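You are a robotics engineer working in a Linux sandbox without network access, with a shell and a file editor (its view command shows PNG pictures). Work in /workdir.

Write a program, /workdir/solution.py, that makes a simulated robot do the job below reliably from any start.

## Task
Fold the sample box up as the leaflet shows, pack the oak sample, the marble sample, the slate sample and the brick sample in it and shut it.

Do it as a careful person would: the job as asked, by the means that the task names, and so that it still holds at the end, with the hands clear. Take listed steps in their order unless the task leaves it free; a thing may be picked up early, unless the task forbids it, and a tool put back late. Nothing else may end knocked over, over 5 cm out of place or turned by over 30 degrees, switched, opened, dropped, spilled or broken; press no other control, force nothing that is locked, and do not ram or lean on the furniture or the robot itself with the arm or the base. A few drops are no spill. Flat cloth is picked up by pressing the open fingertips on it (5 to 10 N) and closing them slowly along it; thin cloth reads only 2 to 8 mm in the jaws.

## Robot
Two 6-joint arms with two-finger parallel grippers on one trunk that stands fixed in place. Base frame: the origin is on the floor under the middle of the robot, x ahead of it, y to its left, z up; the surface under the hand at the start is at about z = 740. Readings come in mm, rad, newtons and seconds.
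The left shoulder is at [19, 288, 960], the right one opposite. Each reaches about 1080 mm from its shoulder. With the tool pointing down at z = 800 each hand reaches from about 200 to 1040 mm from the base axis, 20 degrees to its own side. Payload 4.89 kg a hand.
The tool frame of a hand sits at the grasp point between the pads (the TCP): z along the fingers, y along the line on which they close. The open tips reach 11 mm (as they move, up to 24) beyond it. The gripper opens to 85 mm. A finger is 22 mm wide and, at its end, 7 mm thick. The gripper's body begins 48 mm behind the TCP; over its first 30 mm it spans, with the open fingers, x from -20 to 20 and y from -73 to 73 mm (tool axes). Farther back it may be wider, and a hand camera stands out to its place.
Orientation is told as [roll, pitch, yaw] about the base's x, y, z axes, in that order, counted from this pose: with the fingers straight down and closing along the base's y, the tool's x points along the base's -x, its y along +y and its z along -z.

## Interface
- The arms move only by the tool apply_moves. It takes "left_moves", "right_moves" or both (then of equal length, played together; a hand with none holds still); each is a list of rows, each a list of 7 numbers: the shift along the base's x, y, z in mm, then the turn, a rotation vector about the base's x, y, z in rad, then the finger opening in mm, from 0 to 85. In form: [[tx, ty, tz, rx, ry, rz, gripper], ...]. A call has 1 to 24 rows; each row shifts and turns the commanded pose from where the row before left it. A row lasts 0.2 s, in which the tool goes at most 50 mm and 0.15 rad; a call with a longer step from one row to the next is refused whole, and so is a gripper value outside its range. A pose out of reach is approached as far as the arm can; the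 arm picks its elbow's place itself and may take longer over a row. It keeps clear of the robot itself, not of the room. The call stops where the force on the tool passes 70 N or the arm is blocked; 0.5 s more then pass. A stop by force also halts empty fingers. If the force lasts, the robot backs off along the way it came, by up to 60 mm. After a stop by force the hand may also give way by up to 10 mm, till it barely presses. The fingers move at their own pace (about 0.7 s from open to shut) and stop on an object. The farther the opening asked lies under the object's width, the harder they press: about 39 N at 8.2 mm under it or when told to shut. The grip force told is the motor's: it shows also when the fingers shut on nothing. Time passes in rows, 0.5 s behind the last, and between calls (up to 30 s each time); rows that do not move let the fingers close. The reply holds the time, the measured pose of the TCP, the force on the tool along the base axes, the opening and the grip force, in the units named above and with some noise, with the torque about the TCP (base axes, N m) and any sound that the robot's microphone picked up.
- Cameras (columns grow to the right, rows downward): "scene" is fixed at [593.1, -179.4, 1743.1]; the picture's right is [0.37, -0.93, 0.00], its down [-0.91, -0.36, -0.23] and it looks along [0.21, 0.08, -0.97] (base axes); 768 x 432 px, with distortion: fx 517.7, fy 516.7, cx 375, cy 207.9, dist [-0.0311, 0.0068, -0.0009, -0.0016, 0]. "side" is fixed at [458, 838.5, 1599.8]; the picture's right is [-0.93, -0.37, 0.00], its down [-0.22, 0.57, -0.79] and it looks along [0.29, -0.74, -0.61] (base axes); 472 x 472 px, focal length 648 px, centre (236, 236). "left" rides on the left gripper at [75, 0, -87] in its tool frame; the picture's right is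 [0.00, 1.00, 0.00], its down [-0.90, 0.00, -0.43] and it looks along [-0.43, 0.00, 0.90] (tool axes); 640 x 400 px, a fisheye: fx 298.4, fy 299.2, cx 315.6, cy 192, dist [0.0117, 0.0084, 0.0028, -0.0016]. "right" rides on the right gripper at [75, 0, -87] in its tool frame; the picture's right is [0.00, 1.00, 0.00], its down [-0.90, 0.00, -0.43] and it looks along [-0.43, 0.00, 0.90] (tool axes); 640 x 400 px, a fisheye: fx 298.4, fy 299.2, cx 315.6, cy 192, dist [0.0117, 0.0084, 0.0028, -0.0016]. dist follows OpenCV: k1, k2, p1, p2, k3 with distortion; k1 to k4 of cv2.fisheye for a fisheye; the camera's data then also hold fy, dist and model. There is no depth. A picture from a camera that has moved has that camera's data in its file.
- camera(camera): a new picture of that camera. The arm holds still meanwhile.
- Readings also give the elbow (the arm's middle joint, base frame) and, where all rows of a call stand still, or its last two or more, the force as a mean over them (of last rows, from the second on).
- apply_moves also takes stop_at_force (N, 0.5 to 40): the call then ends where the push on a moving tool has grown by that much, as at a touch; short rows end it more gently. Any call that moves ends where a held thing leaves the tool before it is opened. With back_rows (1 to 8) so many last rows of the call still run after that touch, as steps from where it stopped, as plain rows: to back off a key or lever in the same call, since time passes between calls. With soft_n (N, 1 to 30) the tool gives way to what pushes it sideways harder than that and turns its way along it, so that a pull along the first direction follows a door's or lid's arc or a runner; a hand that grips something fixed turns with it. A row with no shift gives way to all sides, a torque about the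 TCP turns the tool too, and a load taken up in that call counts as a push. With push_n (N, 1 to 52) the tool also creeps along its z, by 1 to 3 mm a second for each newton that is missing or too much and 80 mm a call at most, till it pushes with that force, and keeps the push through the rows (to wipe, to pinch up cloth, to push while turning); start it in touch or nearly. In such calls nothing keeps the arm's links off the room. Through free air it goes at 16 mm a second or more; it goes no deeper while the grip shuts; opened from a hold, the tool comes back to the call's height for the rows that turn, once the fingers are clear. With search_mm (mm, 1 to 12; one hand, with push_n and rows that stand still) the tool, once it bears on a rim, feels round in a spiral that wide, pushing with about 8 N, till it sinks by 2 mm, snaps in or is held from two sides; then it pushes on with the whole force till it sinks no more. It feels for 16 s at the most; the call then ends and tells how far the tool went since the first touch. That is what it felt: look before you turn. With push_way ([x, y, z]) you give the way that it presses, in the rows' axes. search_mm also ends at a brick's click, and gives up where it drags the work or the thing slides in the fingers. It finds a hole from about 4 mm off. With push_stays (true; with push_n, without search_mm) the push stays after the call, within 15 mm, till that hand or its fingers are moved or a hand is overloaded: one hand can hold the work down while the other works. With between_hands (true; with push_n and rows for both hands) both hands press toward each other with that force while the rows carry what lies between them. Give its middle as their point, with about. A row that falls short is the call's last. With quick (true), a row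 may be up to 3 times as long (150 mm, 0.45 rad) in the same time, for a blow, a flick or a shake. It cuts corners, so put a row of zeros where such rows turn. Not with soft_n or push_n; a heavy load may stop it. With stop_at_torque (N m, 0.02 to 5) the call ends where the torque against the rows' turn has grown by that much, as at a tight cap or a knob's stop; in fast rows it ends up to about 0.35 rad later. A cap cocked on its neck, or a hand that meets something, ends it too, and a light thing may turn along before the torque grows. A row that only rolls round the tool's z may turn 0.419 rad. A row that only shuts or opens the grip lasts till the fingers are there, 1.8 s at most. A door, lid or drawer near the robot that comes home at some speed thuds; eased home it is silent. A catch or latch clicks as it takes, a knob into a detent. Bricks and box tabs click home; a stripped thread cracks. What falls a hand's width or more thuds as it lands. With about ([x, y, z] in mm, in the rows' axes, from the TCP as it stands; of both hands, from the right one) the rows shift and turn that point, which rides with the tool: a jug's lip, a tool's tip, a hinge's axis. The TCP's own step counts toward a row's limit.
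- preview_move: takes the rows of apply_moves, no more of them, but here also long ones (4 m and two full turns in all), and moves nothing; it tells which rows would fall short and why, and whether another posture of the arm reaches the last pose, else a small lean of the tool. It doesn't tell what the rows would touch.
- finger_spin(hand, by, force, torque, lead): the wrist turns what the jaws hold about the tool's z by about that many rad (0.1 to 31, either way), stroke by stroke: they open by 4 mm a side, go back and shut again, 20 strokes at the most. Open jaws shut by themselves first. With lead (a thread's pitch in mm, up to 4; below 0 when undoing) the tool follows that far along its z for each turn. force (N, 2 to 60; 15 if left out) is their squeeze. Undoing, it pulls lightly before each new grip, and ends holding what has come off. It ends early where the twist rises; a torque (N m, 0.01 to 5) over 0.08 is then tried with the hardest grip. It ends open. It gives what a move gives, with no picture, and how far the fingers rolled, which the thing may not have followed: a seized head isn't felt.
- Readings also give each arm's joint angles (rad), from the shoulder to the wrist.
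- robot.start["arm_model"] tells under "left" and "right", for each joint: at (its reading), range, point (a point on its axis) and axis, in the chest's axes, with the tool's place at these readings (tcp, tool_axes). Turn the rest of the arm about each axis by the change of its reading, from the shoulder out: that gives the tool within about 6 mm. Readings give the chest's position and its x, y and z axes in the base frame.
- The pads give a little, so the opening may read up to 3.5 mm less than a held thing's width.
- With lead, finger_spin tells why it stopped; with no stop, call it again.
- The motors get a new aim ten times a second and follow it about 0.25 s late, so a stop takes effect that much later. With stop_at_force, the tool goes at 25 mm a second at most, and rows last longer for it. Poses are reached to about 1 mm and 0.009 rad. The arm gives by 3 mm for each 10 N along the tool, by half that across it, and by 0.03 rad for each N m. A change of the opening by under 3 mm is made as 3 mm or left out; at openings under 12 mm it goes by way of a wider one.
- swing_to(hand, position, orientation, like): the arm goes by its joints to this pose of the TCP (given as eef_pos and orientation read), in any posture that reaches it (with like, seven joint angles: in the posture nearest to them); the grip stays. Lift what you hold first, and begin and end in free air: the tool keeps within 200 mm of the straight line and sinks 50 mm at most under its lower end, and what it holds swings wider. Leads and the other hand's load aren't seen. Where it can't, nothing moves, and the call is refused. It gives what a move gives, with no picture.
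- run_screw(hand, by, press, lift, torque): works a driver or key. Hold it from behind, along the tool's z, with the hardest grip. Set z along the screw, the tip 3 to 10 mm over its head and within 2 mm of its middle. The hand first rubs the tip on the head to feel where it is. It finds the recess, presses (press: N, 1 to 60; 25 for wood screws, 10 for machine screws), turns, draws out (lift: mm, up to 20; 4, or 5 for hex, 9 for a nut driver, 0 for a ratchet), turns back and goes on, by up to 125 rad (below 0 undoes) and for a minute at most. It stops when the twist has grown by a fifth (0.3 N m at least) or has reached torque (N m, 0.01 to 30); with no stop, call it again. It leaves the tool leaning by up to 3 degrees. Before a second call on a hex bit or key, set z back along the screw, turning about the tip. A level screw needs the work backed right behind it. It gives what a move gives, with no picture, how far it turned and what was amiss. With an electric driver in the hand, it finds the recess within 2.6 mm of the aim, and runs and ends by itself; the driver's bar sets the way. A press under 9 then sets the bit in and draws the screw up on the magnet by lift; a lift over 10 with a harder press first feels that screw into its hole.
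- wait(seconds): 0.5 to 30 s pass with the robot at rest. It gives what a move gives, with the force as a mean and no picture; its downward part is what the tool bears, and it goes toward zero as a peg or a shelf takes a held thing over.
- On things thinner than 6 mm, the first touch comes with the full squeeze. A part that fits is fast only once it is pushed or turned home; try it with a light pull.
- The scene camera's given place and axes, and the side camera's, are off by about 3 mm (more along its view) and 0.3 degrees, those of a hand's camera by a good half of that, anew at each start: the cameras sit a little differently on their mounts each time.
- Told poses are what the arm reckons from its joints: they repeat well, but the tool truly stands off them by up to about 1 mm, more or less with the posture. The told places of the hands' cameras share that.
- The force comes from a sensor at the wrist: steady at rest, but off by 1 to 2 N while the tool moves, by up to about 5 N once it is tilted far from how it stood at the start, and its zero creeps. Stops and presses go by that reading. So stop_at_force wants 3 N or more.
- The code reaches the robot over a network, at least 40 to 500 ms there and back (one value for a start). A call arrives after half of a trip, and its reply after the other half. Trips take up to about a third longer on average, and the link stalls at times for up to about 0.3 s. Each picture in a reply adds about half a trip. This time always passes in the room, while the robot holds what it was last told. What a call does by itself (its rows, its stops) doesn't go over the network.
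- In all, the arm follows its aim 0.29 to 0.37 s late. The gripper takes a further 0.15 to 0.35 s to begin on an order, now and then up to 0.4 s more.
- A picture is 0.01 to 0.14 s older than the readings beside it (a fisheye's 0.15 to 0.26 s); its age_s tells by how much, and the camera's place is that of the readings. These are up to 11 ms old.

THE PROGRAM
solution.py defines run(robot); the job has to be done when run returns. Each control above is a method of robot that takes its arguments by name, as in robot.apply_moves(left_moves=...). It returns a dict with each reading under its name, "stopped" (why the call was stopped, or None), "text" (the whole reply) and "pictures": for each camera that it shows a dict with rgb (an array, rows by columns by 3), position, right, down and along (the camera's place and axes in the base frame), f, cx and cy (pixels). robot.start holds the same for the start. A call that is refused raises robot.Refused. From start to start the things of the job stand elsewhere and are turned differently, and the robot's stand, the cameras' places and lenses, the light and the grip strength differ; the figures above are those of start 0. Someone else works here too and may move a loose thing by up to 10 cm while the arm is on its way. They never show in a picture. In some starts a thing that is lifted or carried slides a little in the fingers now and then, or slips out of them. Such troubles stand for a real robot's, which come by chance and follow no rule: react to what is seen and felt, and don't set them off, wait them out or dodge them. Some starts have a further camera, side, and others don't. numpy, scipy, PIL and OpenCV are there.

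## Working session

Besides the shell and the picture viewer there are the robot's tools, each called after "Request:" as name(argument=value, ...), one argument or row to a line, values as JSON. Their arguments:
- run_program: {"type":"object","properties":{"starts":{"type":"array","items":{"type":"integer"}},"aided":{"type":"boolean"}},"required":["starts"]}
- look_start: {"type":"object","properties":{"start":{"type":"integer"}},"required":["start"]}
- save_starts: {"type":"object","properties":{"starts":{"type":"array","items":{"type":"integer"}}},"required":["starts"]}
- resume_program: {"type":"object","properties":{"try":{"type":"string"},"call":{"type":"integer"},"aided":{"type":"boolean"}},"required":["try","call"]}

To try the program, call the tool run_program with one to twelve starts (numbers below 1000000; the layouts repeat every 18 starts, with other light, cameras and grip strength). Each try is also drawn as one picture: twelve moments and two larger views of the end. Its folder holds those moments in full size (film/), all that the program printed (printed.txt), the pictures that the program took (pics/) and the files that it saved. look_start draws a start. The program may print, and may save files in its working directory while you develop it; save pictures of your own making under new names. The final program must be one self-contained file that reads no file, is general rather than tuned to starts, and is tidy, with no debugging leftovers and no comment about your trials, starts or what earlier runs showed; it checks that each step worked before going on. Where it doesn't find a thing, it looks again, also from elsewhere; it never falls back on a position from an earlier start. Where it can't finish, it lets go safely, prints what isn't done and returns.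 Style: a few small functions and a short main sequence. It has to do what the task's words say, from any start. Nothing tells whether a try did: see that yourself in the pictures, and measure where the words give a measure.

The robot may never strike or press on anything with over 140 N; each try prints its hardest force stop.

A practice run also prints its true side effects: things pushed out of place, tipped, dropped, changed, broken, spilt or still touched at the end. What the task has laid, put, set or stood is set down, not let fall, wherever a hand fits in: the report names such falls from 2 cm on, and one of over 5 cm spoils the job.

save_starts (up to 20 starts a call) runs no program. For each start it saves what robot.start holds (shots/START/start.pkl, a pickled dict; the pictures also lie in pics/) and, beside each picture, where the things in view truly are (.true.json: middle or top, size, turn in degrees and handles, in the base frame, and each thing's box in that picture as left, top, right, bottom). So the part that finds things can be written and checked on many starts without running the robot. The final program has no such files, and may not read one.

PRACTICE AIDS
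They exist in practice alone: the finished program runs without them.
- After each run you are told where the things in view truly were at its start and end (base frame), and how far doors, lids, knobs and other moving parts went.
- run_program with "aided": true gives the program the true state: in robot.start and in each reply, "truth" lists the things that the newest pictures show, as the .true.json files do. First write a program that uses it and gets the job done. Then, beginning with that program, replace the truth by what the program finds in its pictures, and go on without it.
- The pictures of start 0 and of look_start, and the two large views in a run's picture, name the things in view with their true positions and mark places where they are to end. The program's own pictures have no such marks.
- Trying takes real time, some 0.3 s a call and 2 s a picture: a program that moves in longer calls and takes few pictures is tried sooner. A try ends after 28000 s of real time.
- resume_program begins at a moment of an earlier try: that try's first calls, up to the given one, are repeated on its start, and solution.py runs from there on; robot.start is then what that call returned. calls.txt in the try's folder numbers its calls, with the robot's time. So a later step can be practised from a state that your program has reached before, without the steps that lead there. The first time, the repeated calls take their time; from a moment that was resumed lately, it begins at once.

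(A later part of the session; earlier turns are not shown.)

Request:
run_program(
  starts=[9,14,1,11],
  aided=true,
)

```text
start 9: the program ran to its end; ended at 111 s after 64 calls; force stops 0; side effects: none; picture: runs/041_start9/film.png
truly, at the start (base frame, mm): sample box middle [784.0, -67.0, 741.0], turned 24.0 degrees; oak sample middle [1008.0, 133.0, 753.0], turned -87.0 degrees; sample box inside top [783.0, -65.0, 743.0], turned 24.0 degrees; marble sample middle [1008.0, 54.0, 753.0], turned -94.0 degrees; slate sample middle [1008.0, -25.0, 753.0], turned -92.0 degrees; brick sample middle [1008.0, -104.0, 753.0], turned -85.0 degrees; sample box lid flap middle [655.0, 224.0, 741.0], turned to 0.0 degrees (shut 90.0, open 0.0); sample box left lid wing middle [606.0, 95.0, 741.0], turned to 0.0 degrees (shut 90.0, open 0.0); sample box left front ear middle [733.0, -213.0, 741.0], turned to 0.0 degrees (shut 90.0, open 0.0); sample box lid middle [696.0, 132.0, 741.0], turned to -0.0 degrees (shut 90.0, open 0.0); sample box left side middle [687.0, -110.0, 741.0], turned to 0.0 degrees (shut 90.0, open 0.0); sample box inner wall middle [848.0, -210.0, 741.0], turned to 0.0 degrees (shut 90.0, open 0.0); sample box wall top middle [839.0, -190.0, 741.0], turned to -0.0 degrees (shut 90.0, open 0.0); sample box left back ear middle [643.0, -9.0, 741.0], turned to 0.0 degrees (shut 90.0, open 0.0); sample box front wall middle [829.0, -169.0, 741.0], turned to -0.0 degrees (shut 90.0, open 0.0); sample box right lid wing middle [783.0, 173.0, 741.0], turned to 0.0 degrees (shut 90.0, open 0.0)
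truly, at the end (base frame, mm): sample box middle [708.0, -79.0, 742.0], turned 0.0 degrees; oak sample middle [1008.0, 133.0, 753.0], turned -87.0 degrees; sample box inside top [708.0, -78.0, 743.0], turned 0.0 degrees; marble sample middle [1008.0, 54.0, 753.0], turned -94.0 degrees; slate sample middle [1008.0, -25.0, 753.0], turned -92.0 degrees; brick sample middle [1008.0, -104.0, 753.0], turned -85.0 degrees; sample box left front ear middle [602.0, -192.0, 742.0], turned to 0.0 degrees (shut 90.0, open 0.0); sample box lid flap middle [708.0, 240.0, 742.0], turned to 0.0 degrees (shut 90.0, open 0.0); sample box inner wall middle [708.0, -236.0, 742.0], turned to 0.0 degrees (shut 90.0, open 0.0); sample box left lid wing middle [611.0, 140.0, 741.0], turned to -0.0 degrees (shut 90.0, open 0.0)
truly, parts that move: sample box lid flap turns from 90 (shut) to 0 (open) degrees: 0 at the start, 0 to 0 on the way, 0 at the end; sample box left lid wing turns from 90 (shut) to 0 (open) degrees: 0 at the start, 0 to 0 on the way, -0 at the end; sample box left front ear turns from 90 (shut) to 0 (open) degrees: 0 at the start, 0 to 0 on the way, 0 at the end; sample box lid turns from 90 (shut) to 0 (open) degrees: -0 at the start, -0 to -0 on the way, 0 at the end; sample box left side turns from 90 (shut) to 0 (open) degrees: 0 at the start, 0 to 0.1 on the way, 0.1 at the end; sample box inner wall turns from 90 (shut) to 0 (open) degrees: 0 at the start, 0 to 0 on the way, 0 at the end; sample box wall top turns from 90 (shut) to 0 (open) degrees: -0 at the start, -0 to -0 on the way, 0 at the end; sample box left back ear turns from 90 (shut) to 0 (open) degrees: 0 at the start, 0 to 0 on the way, 0 at the end
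#24 Trying to raise the far side: the blank has been moved
#53 Trying to raise the far side: the blank has been moved
#63 Trying to raise the far side: the blank is not to be seen
#64 Not done: raise the far side; fold the far side; fold the near side; fold the near front ear; fold the far front ear; raise the front wall; crease the inner wall; roll the inner wall in; lock the front wall; fold the far back ear; fold the near back ear; raise the back wall; fold the near wing; fold the far wing; fold the flap; open the lid wide; pack the oak sample; pack the marble sample; pack the slate sample; pack the brick sample; raise the lid; tuck the wings in; tuck the flap in; push the box onto the table

start 14: the program ran to its end; ended at 793 s after 356 calls; force stops 0; side effects: none; picture: runs/041_start14/film.png
truly, at the start (base frame, mm): sample box middle [736.0, -139.0, 741.0], turned -175.0 degrees; oak sample middle [958.0, 83.0, 753.0], turned -87.0 degrees; sample box inside top [736.0, -140.0, 743.0], turned -175.0 degrees; marble sample middle [958.0, 4.0, 753.0], turned -94.0 degrees; slate sample middle [958.0, -75.0, 753.0], turned -92.0 degrees; brick sample middle [958.0, -154.0, 753.0], turned -85.0 degrees; sample box right back ear middle [640.0, -258.0, 741.0], turned to 0.0 degrees (shut 90.0, open 0.0); sample box right lid wing middle [658.0, -366.0, 741.0], turned to 0.0 degrees (shut 90.0, open 0.0); sample box right side middle [630.0, -147.0, 741.0], turned to 0.0 degrees (shut 90.0, open 0.0); sample box back wall middle [745.0, -249.0, 741.0], turned to -0.0 degrees (shut 90.0, open 0.0); sample box lid middle [754.0, -355.0, 741.0], turned to 0.0 degrees (shut 90.0, open 0.0); sample box right front ear middle [621.0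, -35.0, 741.0], turned to 0.0 degrees (shut 90.0, open 0.0); sample box inner wall middle [723.0, 18.0, 741.0], turned to 0.0 degrees (shut 90.0, open 0.0); sample box wall top middle [725.0, -5.0, 741.0], turned to 0.0 degrees (shut 90.0, open 0.0); sample box front wall middle [727.0, -28.0, 741.0], turned to -0.0 degrees (shut 90.0, open 0.0); sample box lid flap middle [763.0, -456.0, 741.0], turned to 0.0 degrees (shut 90.0, open 0.0)
truly, at the end (base frame, mm): sample box middle [727.0, 87.0, 741.0], turned -180.0 degrees; oak sample middle [757.0, 117.0, 751.0], turned -89.0 degrees; sample box inside top [727.0, 85.0, 743.0], turned -180.0 degrees; marble sample middle [695.0, 48.0, 751.0], turned -89.0 degrees; slate sample middle [758.0, 50.0, 751.0], turned -89.0 degrees; brick sample middle [695.0, 115.0, 751.0], turned -89.0 degrees; sample box right front ear middle [664.0, 175.0, 761.0], turned to 89.5 degrees (shut 90.0, open 0.0)
truly, parts that move: sample box right back ear turns from 90 (shut) to 0 (open) degrees: 0 at the start, -52 to 153.2 on the way, 89.3 at the end; sample box right lid wing turns from 90 (shut) to 0 (open) degrees: 0 at the start, -0.8 to 113.6 on the way, 87.1 at the end; sample box right side turns from 90 (shut) to 0 (open) degrees: 0 at the start, 0 to 152.3 on the way, 89.7 at the end; sample box back wall turns from 90 (shut) to 0 (open) degrees: -0 at the start, -0 to 90.7 on the way, 87.5 at the end; sample box lid turns from 90 (shut) to 0 (open) degrees: 0 at the start, -2.5 to 92.3 on the way, 92.3 at the end; sample box right front ear turns from 90 (shut) to 0 (open) degrees: 0 at the start, -52.1 to 152.2 on the way, 89.5 at the end; sample box inner wall turns from 90 (shut) to 0 (open) degrees: 0 at the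 start, 0 to 109.6 on the way, 85.3 at the end; sample box wall top turns from 90 (shut) to 0 (open) degrees: 0 at the start, 0 to 95.5 on the way, 93.7 at the end
#327 Trying to tuck the flap in: the flap did not go in
#338 Trying to tuck the flap in: the flap did not go in
#356 The box is folded, packed and shut.

start 1: the program ran to its end; ended at 188 s after 71 calls; force stops 0; side effects: none; picture: runs/041_start1/film.png
truly, at the start (base frame, mm): sample box middle [745.0, 73.0, 741.0], turned 24.0 degrees; oak sample middle [954.0, 191.0, 753.0], turned -87.0 degrees; sample box inside top [744.0, 74.0, 743.0], turned 24.0 degrees; marble sample middle [954.0, 112.0, 753.0], turned -94.0 degrees; slate sample middle [955.0, 33.0, 753.0], turned -92.0 degrees; brick sample middle [955.0, -46.0, 753.0], turned -85.0 degrees; sample box lid flap middle [616.0, 364.0, 741.0], turned to 0.0 degrees (shut 90.0, open 0.0); sample box lid middle [657.0, 271.0, 741.0], turned to -0.0 degrees (shut 90.0, open 0.0); sample box right lid wing middle [745.0, 313.0, 741.0], turned to 0.0 degrees (shut 90.0, open 0.0); sample box left front ear middle [694.0, -73.0, 741.0], turned to 0.0 degrees (shut 90.0, open 0.0); sample box left lid wing middle [568.0, 235.0, 741.0], turned to 0.0 degrees (shut 90.0, open 0.0); sample box left side middle [648.0, 30.0, 741.0], turned to 0.0 degrees (shut 90.0, open 0.0); sample box back wall middle [700.0, 174.0, 741.0], turned to -0.0 degrees (shut 90.0, open 0.0); sample box right back ear middle [797.0, 216.0, 741.0], turned to 0.0 degrees (shut 90.0, open 0.0); sample box left back ear middle [604.0, 131.0, 741.0], turned to 0.0 degrees (shut 90.0, open 0.0); sample box inner wall middle [808.0, -71.0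, 741.0], turned to 0.0 degrees (shut 90.0, open 0.0)
truly, at the end (base frame, mm): sample box middle [643.0, -76.0, 742.0], turned -1.0 degrees; oak sample middle [954.0, 191.0, 753.0], turned -87.0 degrees; sample box inside top [643.0, -74.0, 743.0], turned -1.0 degrees; marble sample middle [954.0, 112.0, 753.0], turned -94.0 degrees; slate sample middle [955.0, 33.0, 753.0], turned -92.0 degrees; brick sample middle [955.0, -46.0, 753.0], turned -85.0 degrees; sample box left front ear middle [536.0, -187.0, 742.0], turned to 0.0 degrees (shut 90.0, open 0.0); sample box lid flap middle [647.0, 243.0, 742.0], turned to 0.0 degrees (shut 90.0, open 0.0); sample box inner wall middle [641.0, -232.0, 742.0], turned to 0.0 degrees (shut 90.0, open 0.0); sample box wall top middle [642.0, -210.0, 742.0], turned to 0.2 degrees (shut 90.0, open 0.0); sample box left lid wing middle [549.0, 145.0, 741.0], turned to -0.1 degrees (shut 90.0, open 0.0); sample box front wall middle [642.0, -187.0, 742.0], turned to -0.0 degrees (shut 90.0, open 0.0)
truly, parts that move: sample box lid flap turns from 90 (shut) to 0 (open) degrees: 0 at the start, 0 to 0 on the way, 0 at the end; sample box lid turns from 90 (shut) to 0 (open) degrees: -0 at the start, -0 to -0 on the way, 0 at the end; sample box right lid wing turns from 90 (shut) to 0 (open) degrees: 0 at the start, 0 to 0 on the way, 0 at the end; sample box left front ear turns from 90 (shut) to 0 (open) degrees: 0 at the start, 0 to 0 on the way, 0 at the end; sample box left lid wing turns from 90 (shut) to 0 (open) degrees: 0 at the start, -0.1 to 0 on the way, -0.1 at the end; sample box left side turns from 90 (shut) to 0 (open) degrees: 0 at the start, 0 to 0 on the way, 0 at the end; sample box back wall turns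 from 90 (shut) to 0 (open) degrees: -0 at the start, -0 to -0 on the way, 0 at the end; sample box right back ear turns from 90 (shut) to 0 (open) degrees: 0 at the start, 0 to 0 on the way, 0 at the end
#54 Trying to raise the far side: the blank is not to be seen
#62 Trying to raise the far side: the blank is not to be seen
#70 Trying to raise the far side: the blank is not to be seen
#71 Not done: raise the far side; fold the far side; fold the near side; fold the near front ear; fold the far front ear; raise the front wall; crease the inner wall; roll the inner wall in; lock the front wall; fold the far back ear; fold the near back ear; raise the back wall; fold the near wing; fold the far wing; fold the flap; open the lid wide; pack the oak sample; pack the marble sample; pack the slate sample; pack the brick sample; raise the lid; tuck the wings in; tuck the flap in; push the box onto the table

start 11: the program ran to its end; ended at 85 s after 54 calls; force stops 0; side effects: none; picture: runs/041_start11/film.png
truly, at the start (base frame, mm): sample box middle [795.0, -60.0, 741.0], turned 19.0 degrees; oak sample middle [989.0, -160.0, 753.0], turned 92.0 degrees; sample box inside top [794.0, -58.0, 743.0], turned 19.0 degrees; marble sample middle [990.0, -81.0, 753.0], turned 85.0 degrees; slate sample middle [990.0, -2.0, 753.0], turned 87.0 degrees; brick sample middle [991.0, 77.0, 753.0], turned 94.0 degrees; sample box lid flap middle [689.0, 241.0, 741.0], turned to 0.0 degrees (shut 90.0, open 0.0); sample box lid middle [723.0, 145.0, 741.0], turned to -0.0 degrees (shut 90.0, open 0.0); sample box right lid wing middle [813.0, 180.0, 741.0], turned to 0.0 degrees (shut 90.0, open 0.0); sample box left front ear middle [732.0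, -201.0, 741.0], turned to 0.0 degrees (shut 90.0, open 0.0); sample box left lid wing middle [631.0, 116.0, 741.0], turned to 0.0 degrees (shut 90.0, open 0.0); sample box left side middle [694.0, -95.0, 741.0], turned to 0.0 degrees (shut 90.0, open 0.0); sample box inner wall middle [846.0, -207.0, 741.0], turned to 0.0 degrees (shut 90.0, open 0.0); sample box wall top middle [839.0, -186.0, 741.0], turned to 0.0 degrees (shut 90.0, open 0.0); sample box front wall middle [831.0, -165.0, 741.0], turned to -0.0 degrees (shut 90.0, open 0.0); sample box back wall middle [758.0, 45.0, 741.0], turned to -0.0 degrees (shut 90.0, open 0.0)
truly, at the end (base frame, mm): sample box middle [706.0, -76.0, 742.0], turned -1.0 degrees; oak sample middle [989.0, -160.0, 753.0], turned 92.0 degrees; sample box inside top [706.0, -74.0, 743.0], turned -1.0 degrees; marble sample middle [990.0, -81.0, 753.0], turned 85.0 degrees; slate sample middle [990.0, -2.0, 753.0], turned 87.0 degrees; brick sample middle [991.0, 77.0, 753.0], turned 94.0 degrees; sample box back wall middle [708.0, 36.0, 741.0], turned to 0.0 degrees (shut 90.0, open 0.0); sample box left back ear middle [602.0, 36.0, 742.0], turned to 0.0 degrees (shut 90.0, open 0.0); sample box left side middle [600.0, -74.0, 742.0], turned to 0.0 degrees (shut 90.0, open 0.0); sample box right back ear middle [813.0, 33.0, 742.0], turned to 0.0 degrees (shut 90.0, open 0.0); sample box right side middle [812.0, -77.0, 742.0], turned to 0.0 degrees (shut 90.0, open 0.0); sample box lid middle [709.0, 142.0, 741.0], turned to 0.0 degrees (shut 90.0, open 0.0); sample box front wall middle [705.0, -187.0, 742.0], turned to -0.0 degrees (shut 90.0, open 0.0); sample box left lid wing middle [612.0, 146.0, 741.0], turned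 to -0.0 degrees (shut 90.0, open 0.0); sample box left front ear middle [599.0, -187.0, 742.0], turned to 0.1 degrees (shut 90.0, open 0.0); sample box wall top middle [704.0, -210.0, 742.0], turned to 0.1 degrees (shut 90.0, open 0.0)
truly, parts that move: sample box lid flap turns from 90 (shut) to 0 (open) degrees: 0 at the start, 0 to 0 on the way, 0 at the end; sample box lid turns from 90 (shut) to 0 (open) degrees: -0 at the start, -0 to -0 on the way, 0 at the end; sample box right lid wing turns from 90 (shut) to 0 (open) degrees: 0 at the start, 0 to 0 on the way, 0 at the end; sample box left front ear turns from 90 (shut) to 0 (open) degrees: 0 at the start, 0 to 0.1 on the way, 0.1 at the end; sample box left lid wing turns from 90 (shut) to 0 (open) degrees: 0 at the start, 0 to 0 on the way, -0 at the end; sample box left side turns from 90 (shut) to 0 (open) degrees: 0 at the start, 0 to 0 on the way, 0 at the end; sample box inner wall turns from 90 (shut) to 0 (open) degrees: 0 at the start, 0 to 0 on the way, 0 at the end; sample box wall top turns from 90 (shut) to 0 (open) degrees: 0 at the start, 0 to 0.1 on the way, 0.1 at the end
#30 Trying to raise the far side: the blank has been moved
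#47 Trying to raise the far side: stopped in row 1 (left hand): the arm was blocked (arm near the other arm); the commanded pose is now the measured one
#53 Trying to raise the far side: stopped in row 1 (left hand): the arm was blocked (arm near the other arm); the commanded pose is now the measured one
#54 Not done: raise the far side; fold the far side; fold the near side; fold the near front ear; fold the far front ear; raise the front wall; crease the inner wall; roll the inner wall in; lock the front wall; fold the far back ear; fold the near back ear; raise the back wall; fold the near wing; fold the far wing; fold the flap; open the lid wide; pack the oak sample; pack the marble sample; pack the slate sample; pack the brick sample; raise the lid; tuck the wings in; tuck the flap in; push the box onto the table
```

```bash
cd /workdir; for k in 9 1 11; do echo == $k; sed -E 's/fit q0\.[0-9]+//g' runs/041_start$k/log.txt | grep -v "q0.[56]" | cut -c1-200 | head -32; done
```

```text
== 9
[0] raise the far side #0 t0
   fit#2 q0.97 [789.6 -61.9  24. ]  err [5.5 5.2 0.1]
      fit#7 q0.97 [789.5 -62.1  24. ]  err [5.4 5.1 0.1]
      fit#13 q0.97 [713.2 -74.5  -0. ]  err [ 5.2  4.8 -0. ]
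   fit#14 q0.97 [713.3 -74.4   0. ]  err [5.3 5.  0. ]
   fit#16 q0.97 [707.3 -82.1   0.1] z738.9 err [-0.9 -2.9  0.1]
   !! 17 ['left hand out of reach, approached as far as the arm can: row 1 (row 1: joint 3 at its end (1 is at the should']
   !! 18 ['right hand out of reach, approached as far as the arm can: row 20 (row 20: the arm would meet the other arm; s']
   fit#19 q0.99 [708.  -77.5  -0.3] z739.4 err [-0.2  1.7 -0.3]
   !! 20 ['right hand out of reach, approached as far as the arm can: row 1 (row 1: the arm would meet the other arm; sho']
   !! 22 ['right hand out of reach, approached as far as the arm can: row 2 (row 2: the arm would meet the other arm; sho']
   !! 23 ['right hand out of reach, approached as far as the arm can: row 1 (row 1: the arm would meet the other arm; sho']
   fit#24 q0.98 [708.1 -77.8  -0.2] z739.6 err [-0.1  1.4 -0.2]
Trying to raise the far side: the blank has been moved
   !! 26 ['left hand out of reach, approached as far as the arm can: row 1 (row 1: joint 3 at its end (1 is at the should']
   !! 27 ['left hand out of reach, approached as far as the arm can: row 1 (row 1: the arm would meet the other arm; shor']
   !! 29 ['right hand out of reach, approached as far as the arm can: row 1 (row 1: the arm would meet the other arm; sho']
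   !! 31 ['left hand out of reach, approached as far as the arm can: row 1 (row 1: the arm would meet the other arm; shor']
   !! 32 ['left hand out of reach, approached as far as the arm can: row 1 (row 1: the arm would meet the other arm; shor']
   !! 34 ['left hand out of reach, approached as far as the arm can: row 1 (row 1: the arm would meet the other arm; shor']
   fit#34 q0.95 [706.6 -82.    0.1]  err [-1.6 -2.8  0.1]
   !! 38 ['left hand out of reach, approached as far as the arm can: row 3 (row 3: joint 3 at its end (1 is at the should']
   fit#42 q0.94 [709.8 -80.1   0.1]  err [ 1.6 -0.9  0.1]
   fit#43 q0.98 [713.2 -74.5  -0. ]  err [ 5.2  4.9 -0. ]
   fit#45 q0.97 [707.  -82.2   0.1] z739.2 err [-1.2 -3.   0.1]
   !! 46 ['left hand out of reach, approached as far as the arm can: row 1 (row 1: joint 3 at its end (1 is at the should']
   !! 47 ['right hand out of reach, approached as far as the arm can: row 20 (row 20: the arm would meet the other arm; s']
   fit#48 q0.98 [708.  -77.5  -0.3] z740.1 err [-0.2  1.7 -0.3]
   !! 49 ['right hand out of reach, approached as far as the arm can: row 1 (row 1: the arm would meet the other arm; sho']
   !! 51 ['right hand out of reach, approached as far as the arm can: row 2 (row 2: the arm would meet the other arm; sho']
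   !! 52 ['right hand out of reach, approached as far as the arm can: row 1 (row 1: the arm would meet the other arm; sho']
   fit#53 q0.99 [708.1 -77.5  -0.2] z739.7 err [-0.1  1.7 -0.2]
== 1
[0] raise the far side #0 t0
   fit#2 q0.96 [752.7  68.9  23.8]  err [ 7.7 -3.9 -0.1]
      fit#7 q0.96 [752.7  68.9  23.8]  err [ 7.7 -3.9 -0.2]
      fit#16 q0.97 [707.6 -63.1   6.5]  err [-2.3 -3.4  0.2]
   fit#25 q0.97 [648.9 -77.8   1.6]  err [-1.7 -3.4  0.1]
   fit#28 q0.96 [648.3 -77.    1.5] z740.3 err [-2.3 -2.6 -0.1]
   fit#31 q0.96 [651.9 -72.6   1.3] z742.3 err [ 1.3  1.9 -0.3]
   fit#37 q0.96 [649.  -77.3   1.6] z741.7 err [-1.5 -2.9  0. ]
   cal [649.8 -74.6 739.7] edge 598.9 0.0 err [-0.8 -0.1  0. ] [2.7 0.2 2.2] [2.4 1.3 1.1] [ 0.5 -3.3  0.6]
   fit#42 q0.97 [649.2 -75.2   1.6]  err [-1.3 -0.7  0.1]
         fit#51 q0.31 [1281.6  358.    51.1]  err [638.5 433.7  51.7]
   fit#51 q0.47 [1161.8  458.4   45.9]  err [518.7 534.1  46.4]
   fit#54 q0.33 [1289.4  361.9   53.8]  err [646.2 437.7  54.3]
   fit#54 q0.41 [1165.6  457.8   48.5]  err [522.4 533.5  49. ]
Trying to raise the far side: the blank is not to be seen
         fit#59 q0.31 [1281.1  357.8   51. ]  err [638.  433.5  51.5]
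   fit#59 q0.48 [1162.2  459.1   45.9]  err [519.1 534.8  46.5]
   !! 60 ['left hand out of reach, approached as far as the arm can: row 15 (row 15: joint 3 at its end (1 is at the shou']
   fit#62 q0.34 [1286.8  357.5   53.1]  err [643.6 433.3  53.6]
   fit#62 q0.41 [1164.7  455.    47.9]  err [521.5 530.7  48.4]
Trying to raise the far side: the blank is not to be seen
         fit#67 q0.31 [1282.3  359.4   51.5]  err [639.2 435.1  52.1]
   fit#67 q0.48 [1161.9  459.2   46.1]  err [518.8 534.9  46.7]
   fit#70 q0.40 [1316.4  395.7   67.2]  err [673.2 471.4  67.7]
   fit#70 q0.41 [1165.1  457.2   48.1]  err [522.  533.   48.6]
Trying to raise the far side: the blank is not to be seen
     true [643.1 -75.6  -0.5] 
Not done: raise the far side; fold the far side; fold the near side; fold the near front ear; fold the far front ear; raise the front wall; crease the inner wall; roll the inner wall in; lock the fron
== 11
[0] raise the far side #0 t0
   fit#2 q0.93 [789.3 -61.1  19.4]  err [-5.5 -1.5  0. ]
      fit#7 q0.93 [789.3 -61.2  19.4]  err [-5.5 -1.6  0. ]
      fit#13 q0.97 [725.5 -76.7   6. ]  err [-5.5 -1.8  0.1]
   fit#19 q0.97 [700.4 -77.2  -0.8]  err [-5.6 -1.5 -0. ]
   fit#20 q0.97 [700.3 -77.3  -0.8]  err [-5.7 -1.6 -0. ]
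   fit#22 q0.97 [704.2 -75.6  -1. ] z739.8 err [-2.  -0.  -0.2]
   !! 23 ['left hand out of reach, approached as far as the arm can: row 2 (row 2: joint 3 at its end (1 is at the should']
   !! 24 ['right hand out of reach, approached as far as the arm can: row 20 (row 20: the arm would meet the other arm; s']
   fit#25 q0.99 [705.2 -73.4  -1.1] z739.7 err [-1.   2.2 -0.3]
   !! 26 ['right hand out of reach, approached as far as the arm can: row 1 (row 1: the arm would meet the other arm; sho']
   !! 28 ['right hand out of reach, approached as far as the arm can: row 1 (row 1: the arm would meet the other arm; sho']
   !! 29 ['right hand out of reach, approached as far as the arm can: row 1 (row 1: the arm would meet the other arm; sho']
   fit#30 q0.99 [704.9 -73.2  -1.1] z740.2 err [-1.3  2.4 -0.3]
Trying to raise the far side: the blank has been moved
   !! 31 ['right hand out of reach, approached as far as the arm can: row 1 (row 1: the arm would meet the other arm; sho']
   !! 32 ['left hand out of reach, approached as far as the arm can: row 1 (row 1: the arm would meet the other arm; shor', 'right hand out of reach, approached as far as the arm can: row 1 (row 1: th
   !! 34 ['right hand out of reach, approached as far as the arm can: row 1 (row 1: the arm would meet the other arm; sho']
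   !! 36 ['left hand out of reach, approached as far as the arm can: row 1 (row 1: the arm would meet the other arm; shor', 'right hand out of reach, approached as far as the arm can: row 1 (row 1: th
   !! 37 ['left hand out of reach, approached as far as the arm can: row 1 (row 1: the arm would meet the other arm; shor']
   !! 39 ['left hand out of reach, approached as far as the arm can: row 1 (row 1: the arm would meet the other arm; shor', 'right hand out of reach, approached as far as the arm can: row 1 (row 1: th
   fit#39 q0.97 [703.9 -75.8  -1. ]  err [-2.3 -0.2 -0.2]
   !! 40 ['right hand out of reach, approached as far as the arm can: row 1 (row 1: the arm would meet the other arm; sho']
   !! 42 ['right hand out of reach, approached as far as the arm can: row 1 (row 1: the arm would meet the other arm; sho']
   !! 43 ['left hand out of reach, approached as far as the arm can: row 1 (row 1: the arm would meet the other arm; shor', 'right hand out of reach, approached as far as the arm can: row 1 (row 1: th
   !! 45 ['right hand out of reach, approached as far as the arm can: row 1 (row 1: the arm would meet the other arm; sho']
   !! 47 ['left hand out of reach, approached as far as the arm can: row 1 (row 1: the arm would meet the other arm; shor', 'right hand out of reach, approached as far as the arm can: row 1 (row 1: th
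Trying to raise the far side: stopped in row 1 (left hand): the arm was blocked (arm near the other arm); the commanded pose is now the measured one
   !! 48 ['right hand out of reach, approached as far as the arm can: row 1 (row 1: the arm would meet the other arm; sho', 'stops so far: 1']
   !! 49 ['left hand out of reach, approached as far as the arm can: row 1 (row 1: joint 3 at its end (1 is at the should', 'right hand out of reach, approached as far as the arm can: row 1 (row 1: th
   !! 51 ['right hand out of reach, approached as far as the arm can: row 1 (row 1: the arm would meet the other arm; sho', 'stops so far: 1']
   !! 53 ['left hand out of reach, approached as far as the arm can: row 1 (row 1: the arm would meet the other arm; shor', 'right hand out of reach, approached as far as the arm can: row 1 (row 1: th
```

```bash
cd /workdir && sed -E 's/fit q0\.[0-9]+//g' runs/041_start14/log.txt | grep -v "q0.[56]" | cut -c1-200 | awk '/^\[(0|7|8|11|14|15|2[0-3])\]/{p=1} /^\[([1-6]|9|10|12|13|1[6-9])\]/{p=0} p'; grep -A32 "tuck the flap" runs/041_start14/moves.txt | cut -c1-220
```

```text
[0] raise the far side #0 t0
      fit#2 q0.97 [ 741.6 -136.8    4.8]  err [ 5.7  2.1 -0.1]
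      fit#7 q0.97 [ 741.6 -136.8    4.9]  err [ 5.7  2.1 -0.1]
   fit#14 q0.98 [639.   66.4   4.4]  err [5.2 0.9 0. ]
   fit#20 q0.98 [668.5  77.6   0.3]  err [5.3 1.6 0.1]
   fit#21 q0.98 [668.4  77.3   0.3]  err [5.2 1.3 0.1]
   fit#23 q0.97 [662.3  75.4   0.3] z739.5 err [-1.2 -0.5  0.1]
   fit#26 q0.97 [665.3  74.2   0.3] z741.4 err [ 1.9 -1.8  0.2]
   fit#32 q0.96 [662.4  75.2   0.3] z739.8 err [-1.  -0.8  0.1]
   cal [663.7  74.3 740.2] edge 601.3 0.0 err [ 0.3 -1.6  0.1] [-0.9  1.4  0.1] [-1.2  1.6 -0.3] [ 3.   4.6 -1.3]
   fit#34 q0.97 [663.6  74.4   0.3]  err [ 0.4 -1.6  0.2]
   fit#40 q0.97 [644.1  74.8   0.3]  err [-0.1 -1.6  0.2]
   fit#42 q0.96 [644.8  75.3   0.3]  err [ 0.9 -1.1  0.2]
   push 7.8
     true [638.2  76.4   1.1] Ls46
[7] roll the inner wall in #105 t249
     true [641.4  75.6  -0.3] fw90 in108 Lbe-13 Lfe90 Ls88 Rbe-27 Rfe90 Rs90 top70
[8] lock the front wall #130 t296
   !! 137 ['heard: click, click']
   fit#141 q0.83 [641.1  75.   -0.1]  err [-0.3 -0.6  0.2]
     true [641.4  75.6  -0.3] fw89 in85 Lbe-13 Lfe90 Ls90 Rbe-27 Rfe90 Rs90 top94
[11] raise the back wall #160 t359
   push 2.1
   fit#168 q0.84 [641.8  75.    0.5]  err [-1.  -0.6  0.6] bw39
     true [642.8  75.6  -0.2] bw39 fw89 in85 Lbe87 Lfe90 Ls90 Rbe88 Rfe90 Rs90 top94
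[14] fold the flap #191 t442
   push 3.5
   fit#201 q0.84 [643.3  75.    0.9]  err [-0.9  0.   0.9] bw35
     true [644.2  75.    0. ] bw37 fw89 in85 Lbe87 Lfe90 Ls90 Rbe87 Rfe90 Rs90 top94
[15] open the lid wide #202 t470
   push 1.3
   fit#210 q0.81 [643.5  75.    0.5]  err [-0.9 -0.4  0.2] bw8
     true [644.4  75.4   0.3] bw10 fw89 in85 Lbe87 Lfe90 Ls90 Rbe87 Rfe90 Rs90 top94
[20] raise the lid #295 t645
   push 1.2
   fit#306 q0.95 [643.8  74.    0.9]  err [ 0.1 -1.6  0.5] bw40
     true [643.6  75.6   0.4] fw90 in85 Lbe87 Lfe90 Ls90 flap64 Rbe88 Rfe90 Rs90 top94
[21] tuck the wings in #307 t680
   fit#316 q0.96 [644.4  75.9  -0.1]  err [ 0.6  0.1 -0.8] lid66
     true [643.8  75.8   0.6] fw89 in85 Lbe90 Lfe90 Lwg87 Ls90 lid64 flap64 Rwg87 top94
[22] tuck the flap in #317 t708
   fit#327 q0.96 [644.9  80.6   0.4]  err [ 0.5 -1.3 -0.7] lid93
Trying to tuck the flap in: the flap did not go in
   fit#338 q0.94 [644.7  83.7  -0.2]  err [ 0.4 -1.5 -1. ] lid96
Trying to tuck the flap in: the flap did not go in
   fit#349 q0.95 [644.9  84.4   0.6]  err [ 0.2 -1.5 -0.3] lid91
     true [644.6  85.9   0.9] bw88 fw89 in85 Lbe89 Lfe90 Lwg87 Ls90 lid92 flap87 top94
[23] push the box onto the table #350 t780
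   fit#355 q0.95 [727.5  85.5   0. ]  err [ 0.5 -1.5  0. ]
     true [727.  87.   0.] Rfe90
The box is folded, packed and shut.
[22] tuck the flap in
318 712.5 apply_moves |F [ -0.2 -61.5 125.1] F[ 0.6  0.6 -0.6] g36.0 |K [ -0.4 105.2  23.3] F[-0.1  0.  -0.3] g0.0 
319 715.0 apply_moves |F [ -0.5 -85.7  74. ] F[0.7 0.6 1. ] g36.0 |K [ -0.5 105.   23.6] F[-0.1  0.5  0.2] g0.0 
320 717.2 apply_moves |F [  0.1 -62.3  67.5] F[ 0.1 -2.1  0.1] g36.4 |K [ -0.5 105.4  23.6] F[-0.1  2.7  0.1] g0.0 
321 718.7 apply_moves |F [  0.2 -63.3  57.3] F[ 2.2 -2.9  1. ] g37.2 |K [ -0.5 105.4  23.6] F[-0.6  2.9  0.1] g0.0 
322 720.4 apply_moves |F [ -0.4 -85.8  60.2] F[0.1 2.8 1.8] g36.8 |K [ -0.5 105.   23.6] F[0.  0.4 0.1] g0.0 
323 721.8 apply_moves |F [ -0.5 -86.6  59.7] F[0.4 2.7 2.2] g36.8 |K [ -0.5 105.   23.6] F[-0.2  0.1  0. ] g0.0 
324 723.1 apply_moves |F [ -0.5 -96.6 138.8] F[ 0.   1.5 -0.5] g36.0 |K [ -0.6 136.3  61.1] F[ 0.6 -0.2  0.3] g0.0 
325 727.2 apply_moves |F [-215.1 -353.3  268.7] F[ 0.   0.2 -0.3] g0.0 |K [-213.9  506.3  269.6] F[ 0.1 -0.2  0.5] g0.0 
326 730.7 apply_moves |F [ 89.1 -39.2 138.1] F[ 0.2 -0.5 -0.7] g0.0 |K [-213.8  506.3  269.8] F[ 0.9 -0.3  0.7] g0.0 
328 732.5 apply_moves |F [ 96.6 -33.7 187.9] F[ 0.1 -0.1 -0.5] g0.0 |K [-218.6  509.   269.8] F[0.7 0.2 0.8] g0.0 
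329 736.8 apply_moves |F [  0.8 -60.7 125.9] F[ 0.2  0.8 -0.5] g36.0 |K [ -0.2 105.4  24. ] F[ 0.8 -0.3  0.5] g0.0 
330 739.3 apply_moves |F [  0.8 -85.5  74.8] F[ 0.5  0.8 -0.3] g36.0 |K [ -0.1 105.4  24.4] F[ 0.6 -0.3  0.7] g0.0 
331 741.5 apply_moves |F [  1.4 -62.6  69. ] F[-0.5 -4.2  0.8] g36.8 |K [ -0.2 106.1  24.3] F[-0.   2.7  0.7] g0.0 
332 743.0 apply_moves |F [  2.1 -64.2  60.3] F[ 0.2 -6.4  5.7] g37.2 |K [ -0.2 106.2  24.3] F[1.  3.7 0.6] g0.0 
333 744.7 apply_moves |F [  1.  -85.6  60.5] F[ 0.2  1.2 -0.9] g36.0 |K [ -0.2 104.7  24.1] F[ 0.3 -0.5  0.7] g0.0 
334 746.0 apply_moves |F [  1.2 -85.9  59.9] F[0.4 2.1 1.7] g36.4 |K [ -0.2 104.8  24.2] F[0.1 0.2 0.9] g0.0 
335 747.4 apply_moves |F [  1.  -96.1 139.2] F[ 0.1  0.7 -1.2] g36.0 |K [ -0.3 136.4  60.3] F[ 0.5 -0.3 -0.2] g0.0 
336 751.5 apply_moves |F [-213.4 -350.5  268.7] F[0.2 0.1 0.3] g0.0 |K [-218.4  509.6  268.7] F[-0.3 -0.6  0.2] g0.0 
337 755.0 apply_moves |F [ 88.6 -40.  139.3] F[-0.3 -0.4 -0.8] g0.0 |K [-218.5  509.7  269. ] F[0.5 0.  0.2] g0.0 
339 756.8 apply_moves |F [ 94.9 -37.9 189.1] F[-0.1 -0.5 -1. ] g0.0 |K [-213.1  514.9  269. ] F[0.7 0.1 0.5] g0.0 
340 761.1 apply_moves |F [ -0.5 -60.4 126.3] F[ 0.2  1.  -0.5] g36.0 |K [ -0.4 104.9  23.3] F[0.2 1.6 0. ] g0.0 
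341 763.6 apply_moves |F [ -0.9 -85.3  74.6] F[ 0.   1.  -0.7] g36.0 |K [ -0.4 104.6  23.7] F[0.1 1.5 0.5] g0.0 
342 765.8 apply_moves |F [  0.5 -62.9  68.1] F[ 0.4 -5.2  1.1] g37.2 |K [ -0.3 105.5  23.6] F[0.2 3.9 0.6] g0.0 
343 767.3 apply_moves |F [  0.2 -63.4  58.4] F[ 0.6 -6.   0.5] g37.2 |K [ -0.3 105.7  23.6] F[0.  4.7 0.9] g0.0 
344 769.0 apply_moves |F [ -0.7 -85.5  60.1] F[ 0.6  0.9 -0.3] g36.0 |K [  0.  104.7  23.8] F[1.  1.5 0.4] g0.0 
345 771.3 apply_moves |F [ -0.  -88.2  33.3] F[0.  0.3 1.2] g36.4 |K [ -0.2 104.4  23.6] F[ 0.9 -0.1 -0.1] g0.0 
346 772.7 apply_moves |F [ -0.7 -98.  113.1] F[-0.1  0.6 -1. ] g36.0 |K [  0.7 134.9  61.3] F[ 0.2 -0.1 -0.4] g0.0 
347 776.8 apply_moves |F [-216.1 -345.1  269.3] F[-0.5  0.2 -0.5] g0.0 |K [-212.9  514.1  269. ] F[ 0.5 -0.7 -0.2] g0.0 
348 780.3 apply_moves |F [ 89.  -39.3 138.1] F[-0.1 -0.1 -0.3] g0.0 |K [-212.5  514.2  269. ] F[ 1.3 -0.5  0.4] g0.0 
[23] push the box onto the table
351 783.4 apply_moves |F [-121.2    0.7   18.1] F[-0.2 -0.2 -0.4] g84.8 |K [-219.7  512.1  269. ] F[ 0.1 -0.1 -0.1] g0.0 
352 787.0 apply_moves |F [-16.3   0.1  18.6] F[-1.9 -0.   0.2] g84.8 |K [-219.8  512.   269. ] F[ 0.4 -0.3  0.1] g0.0 
```

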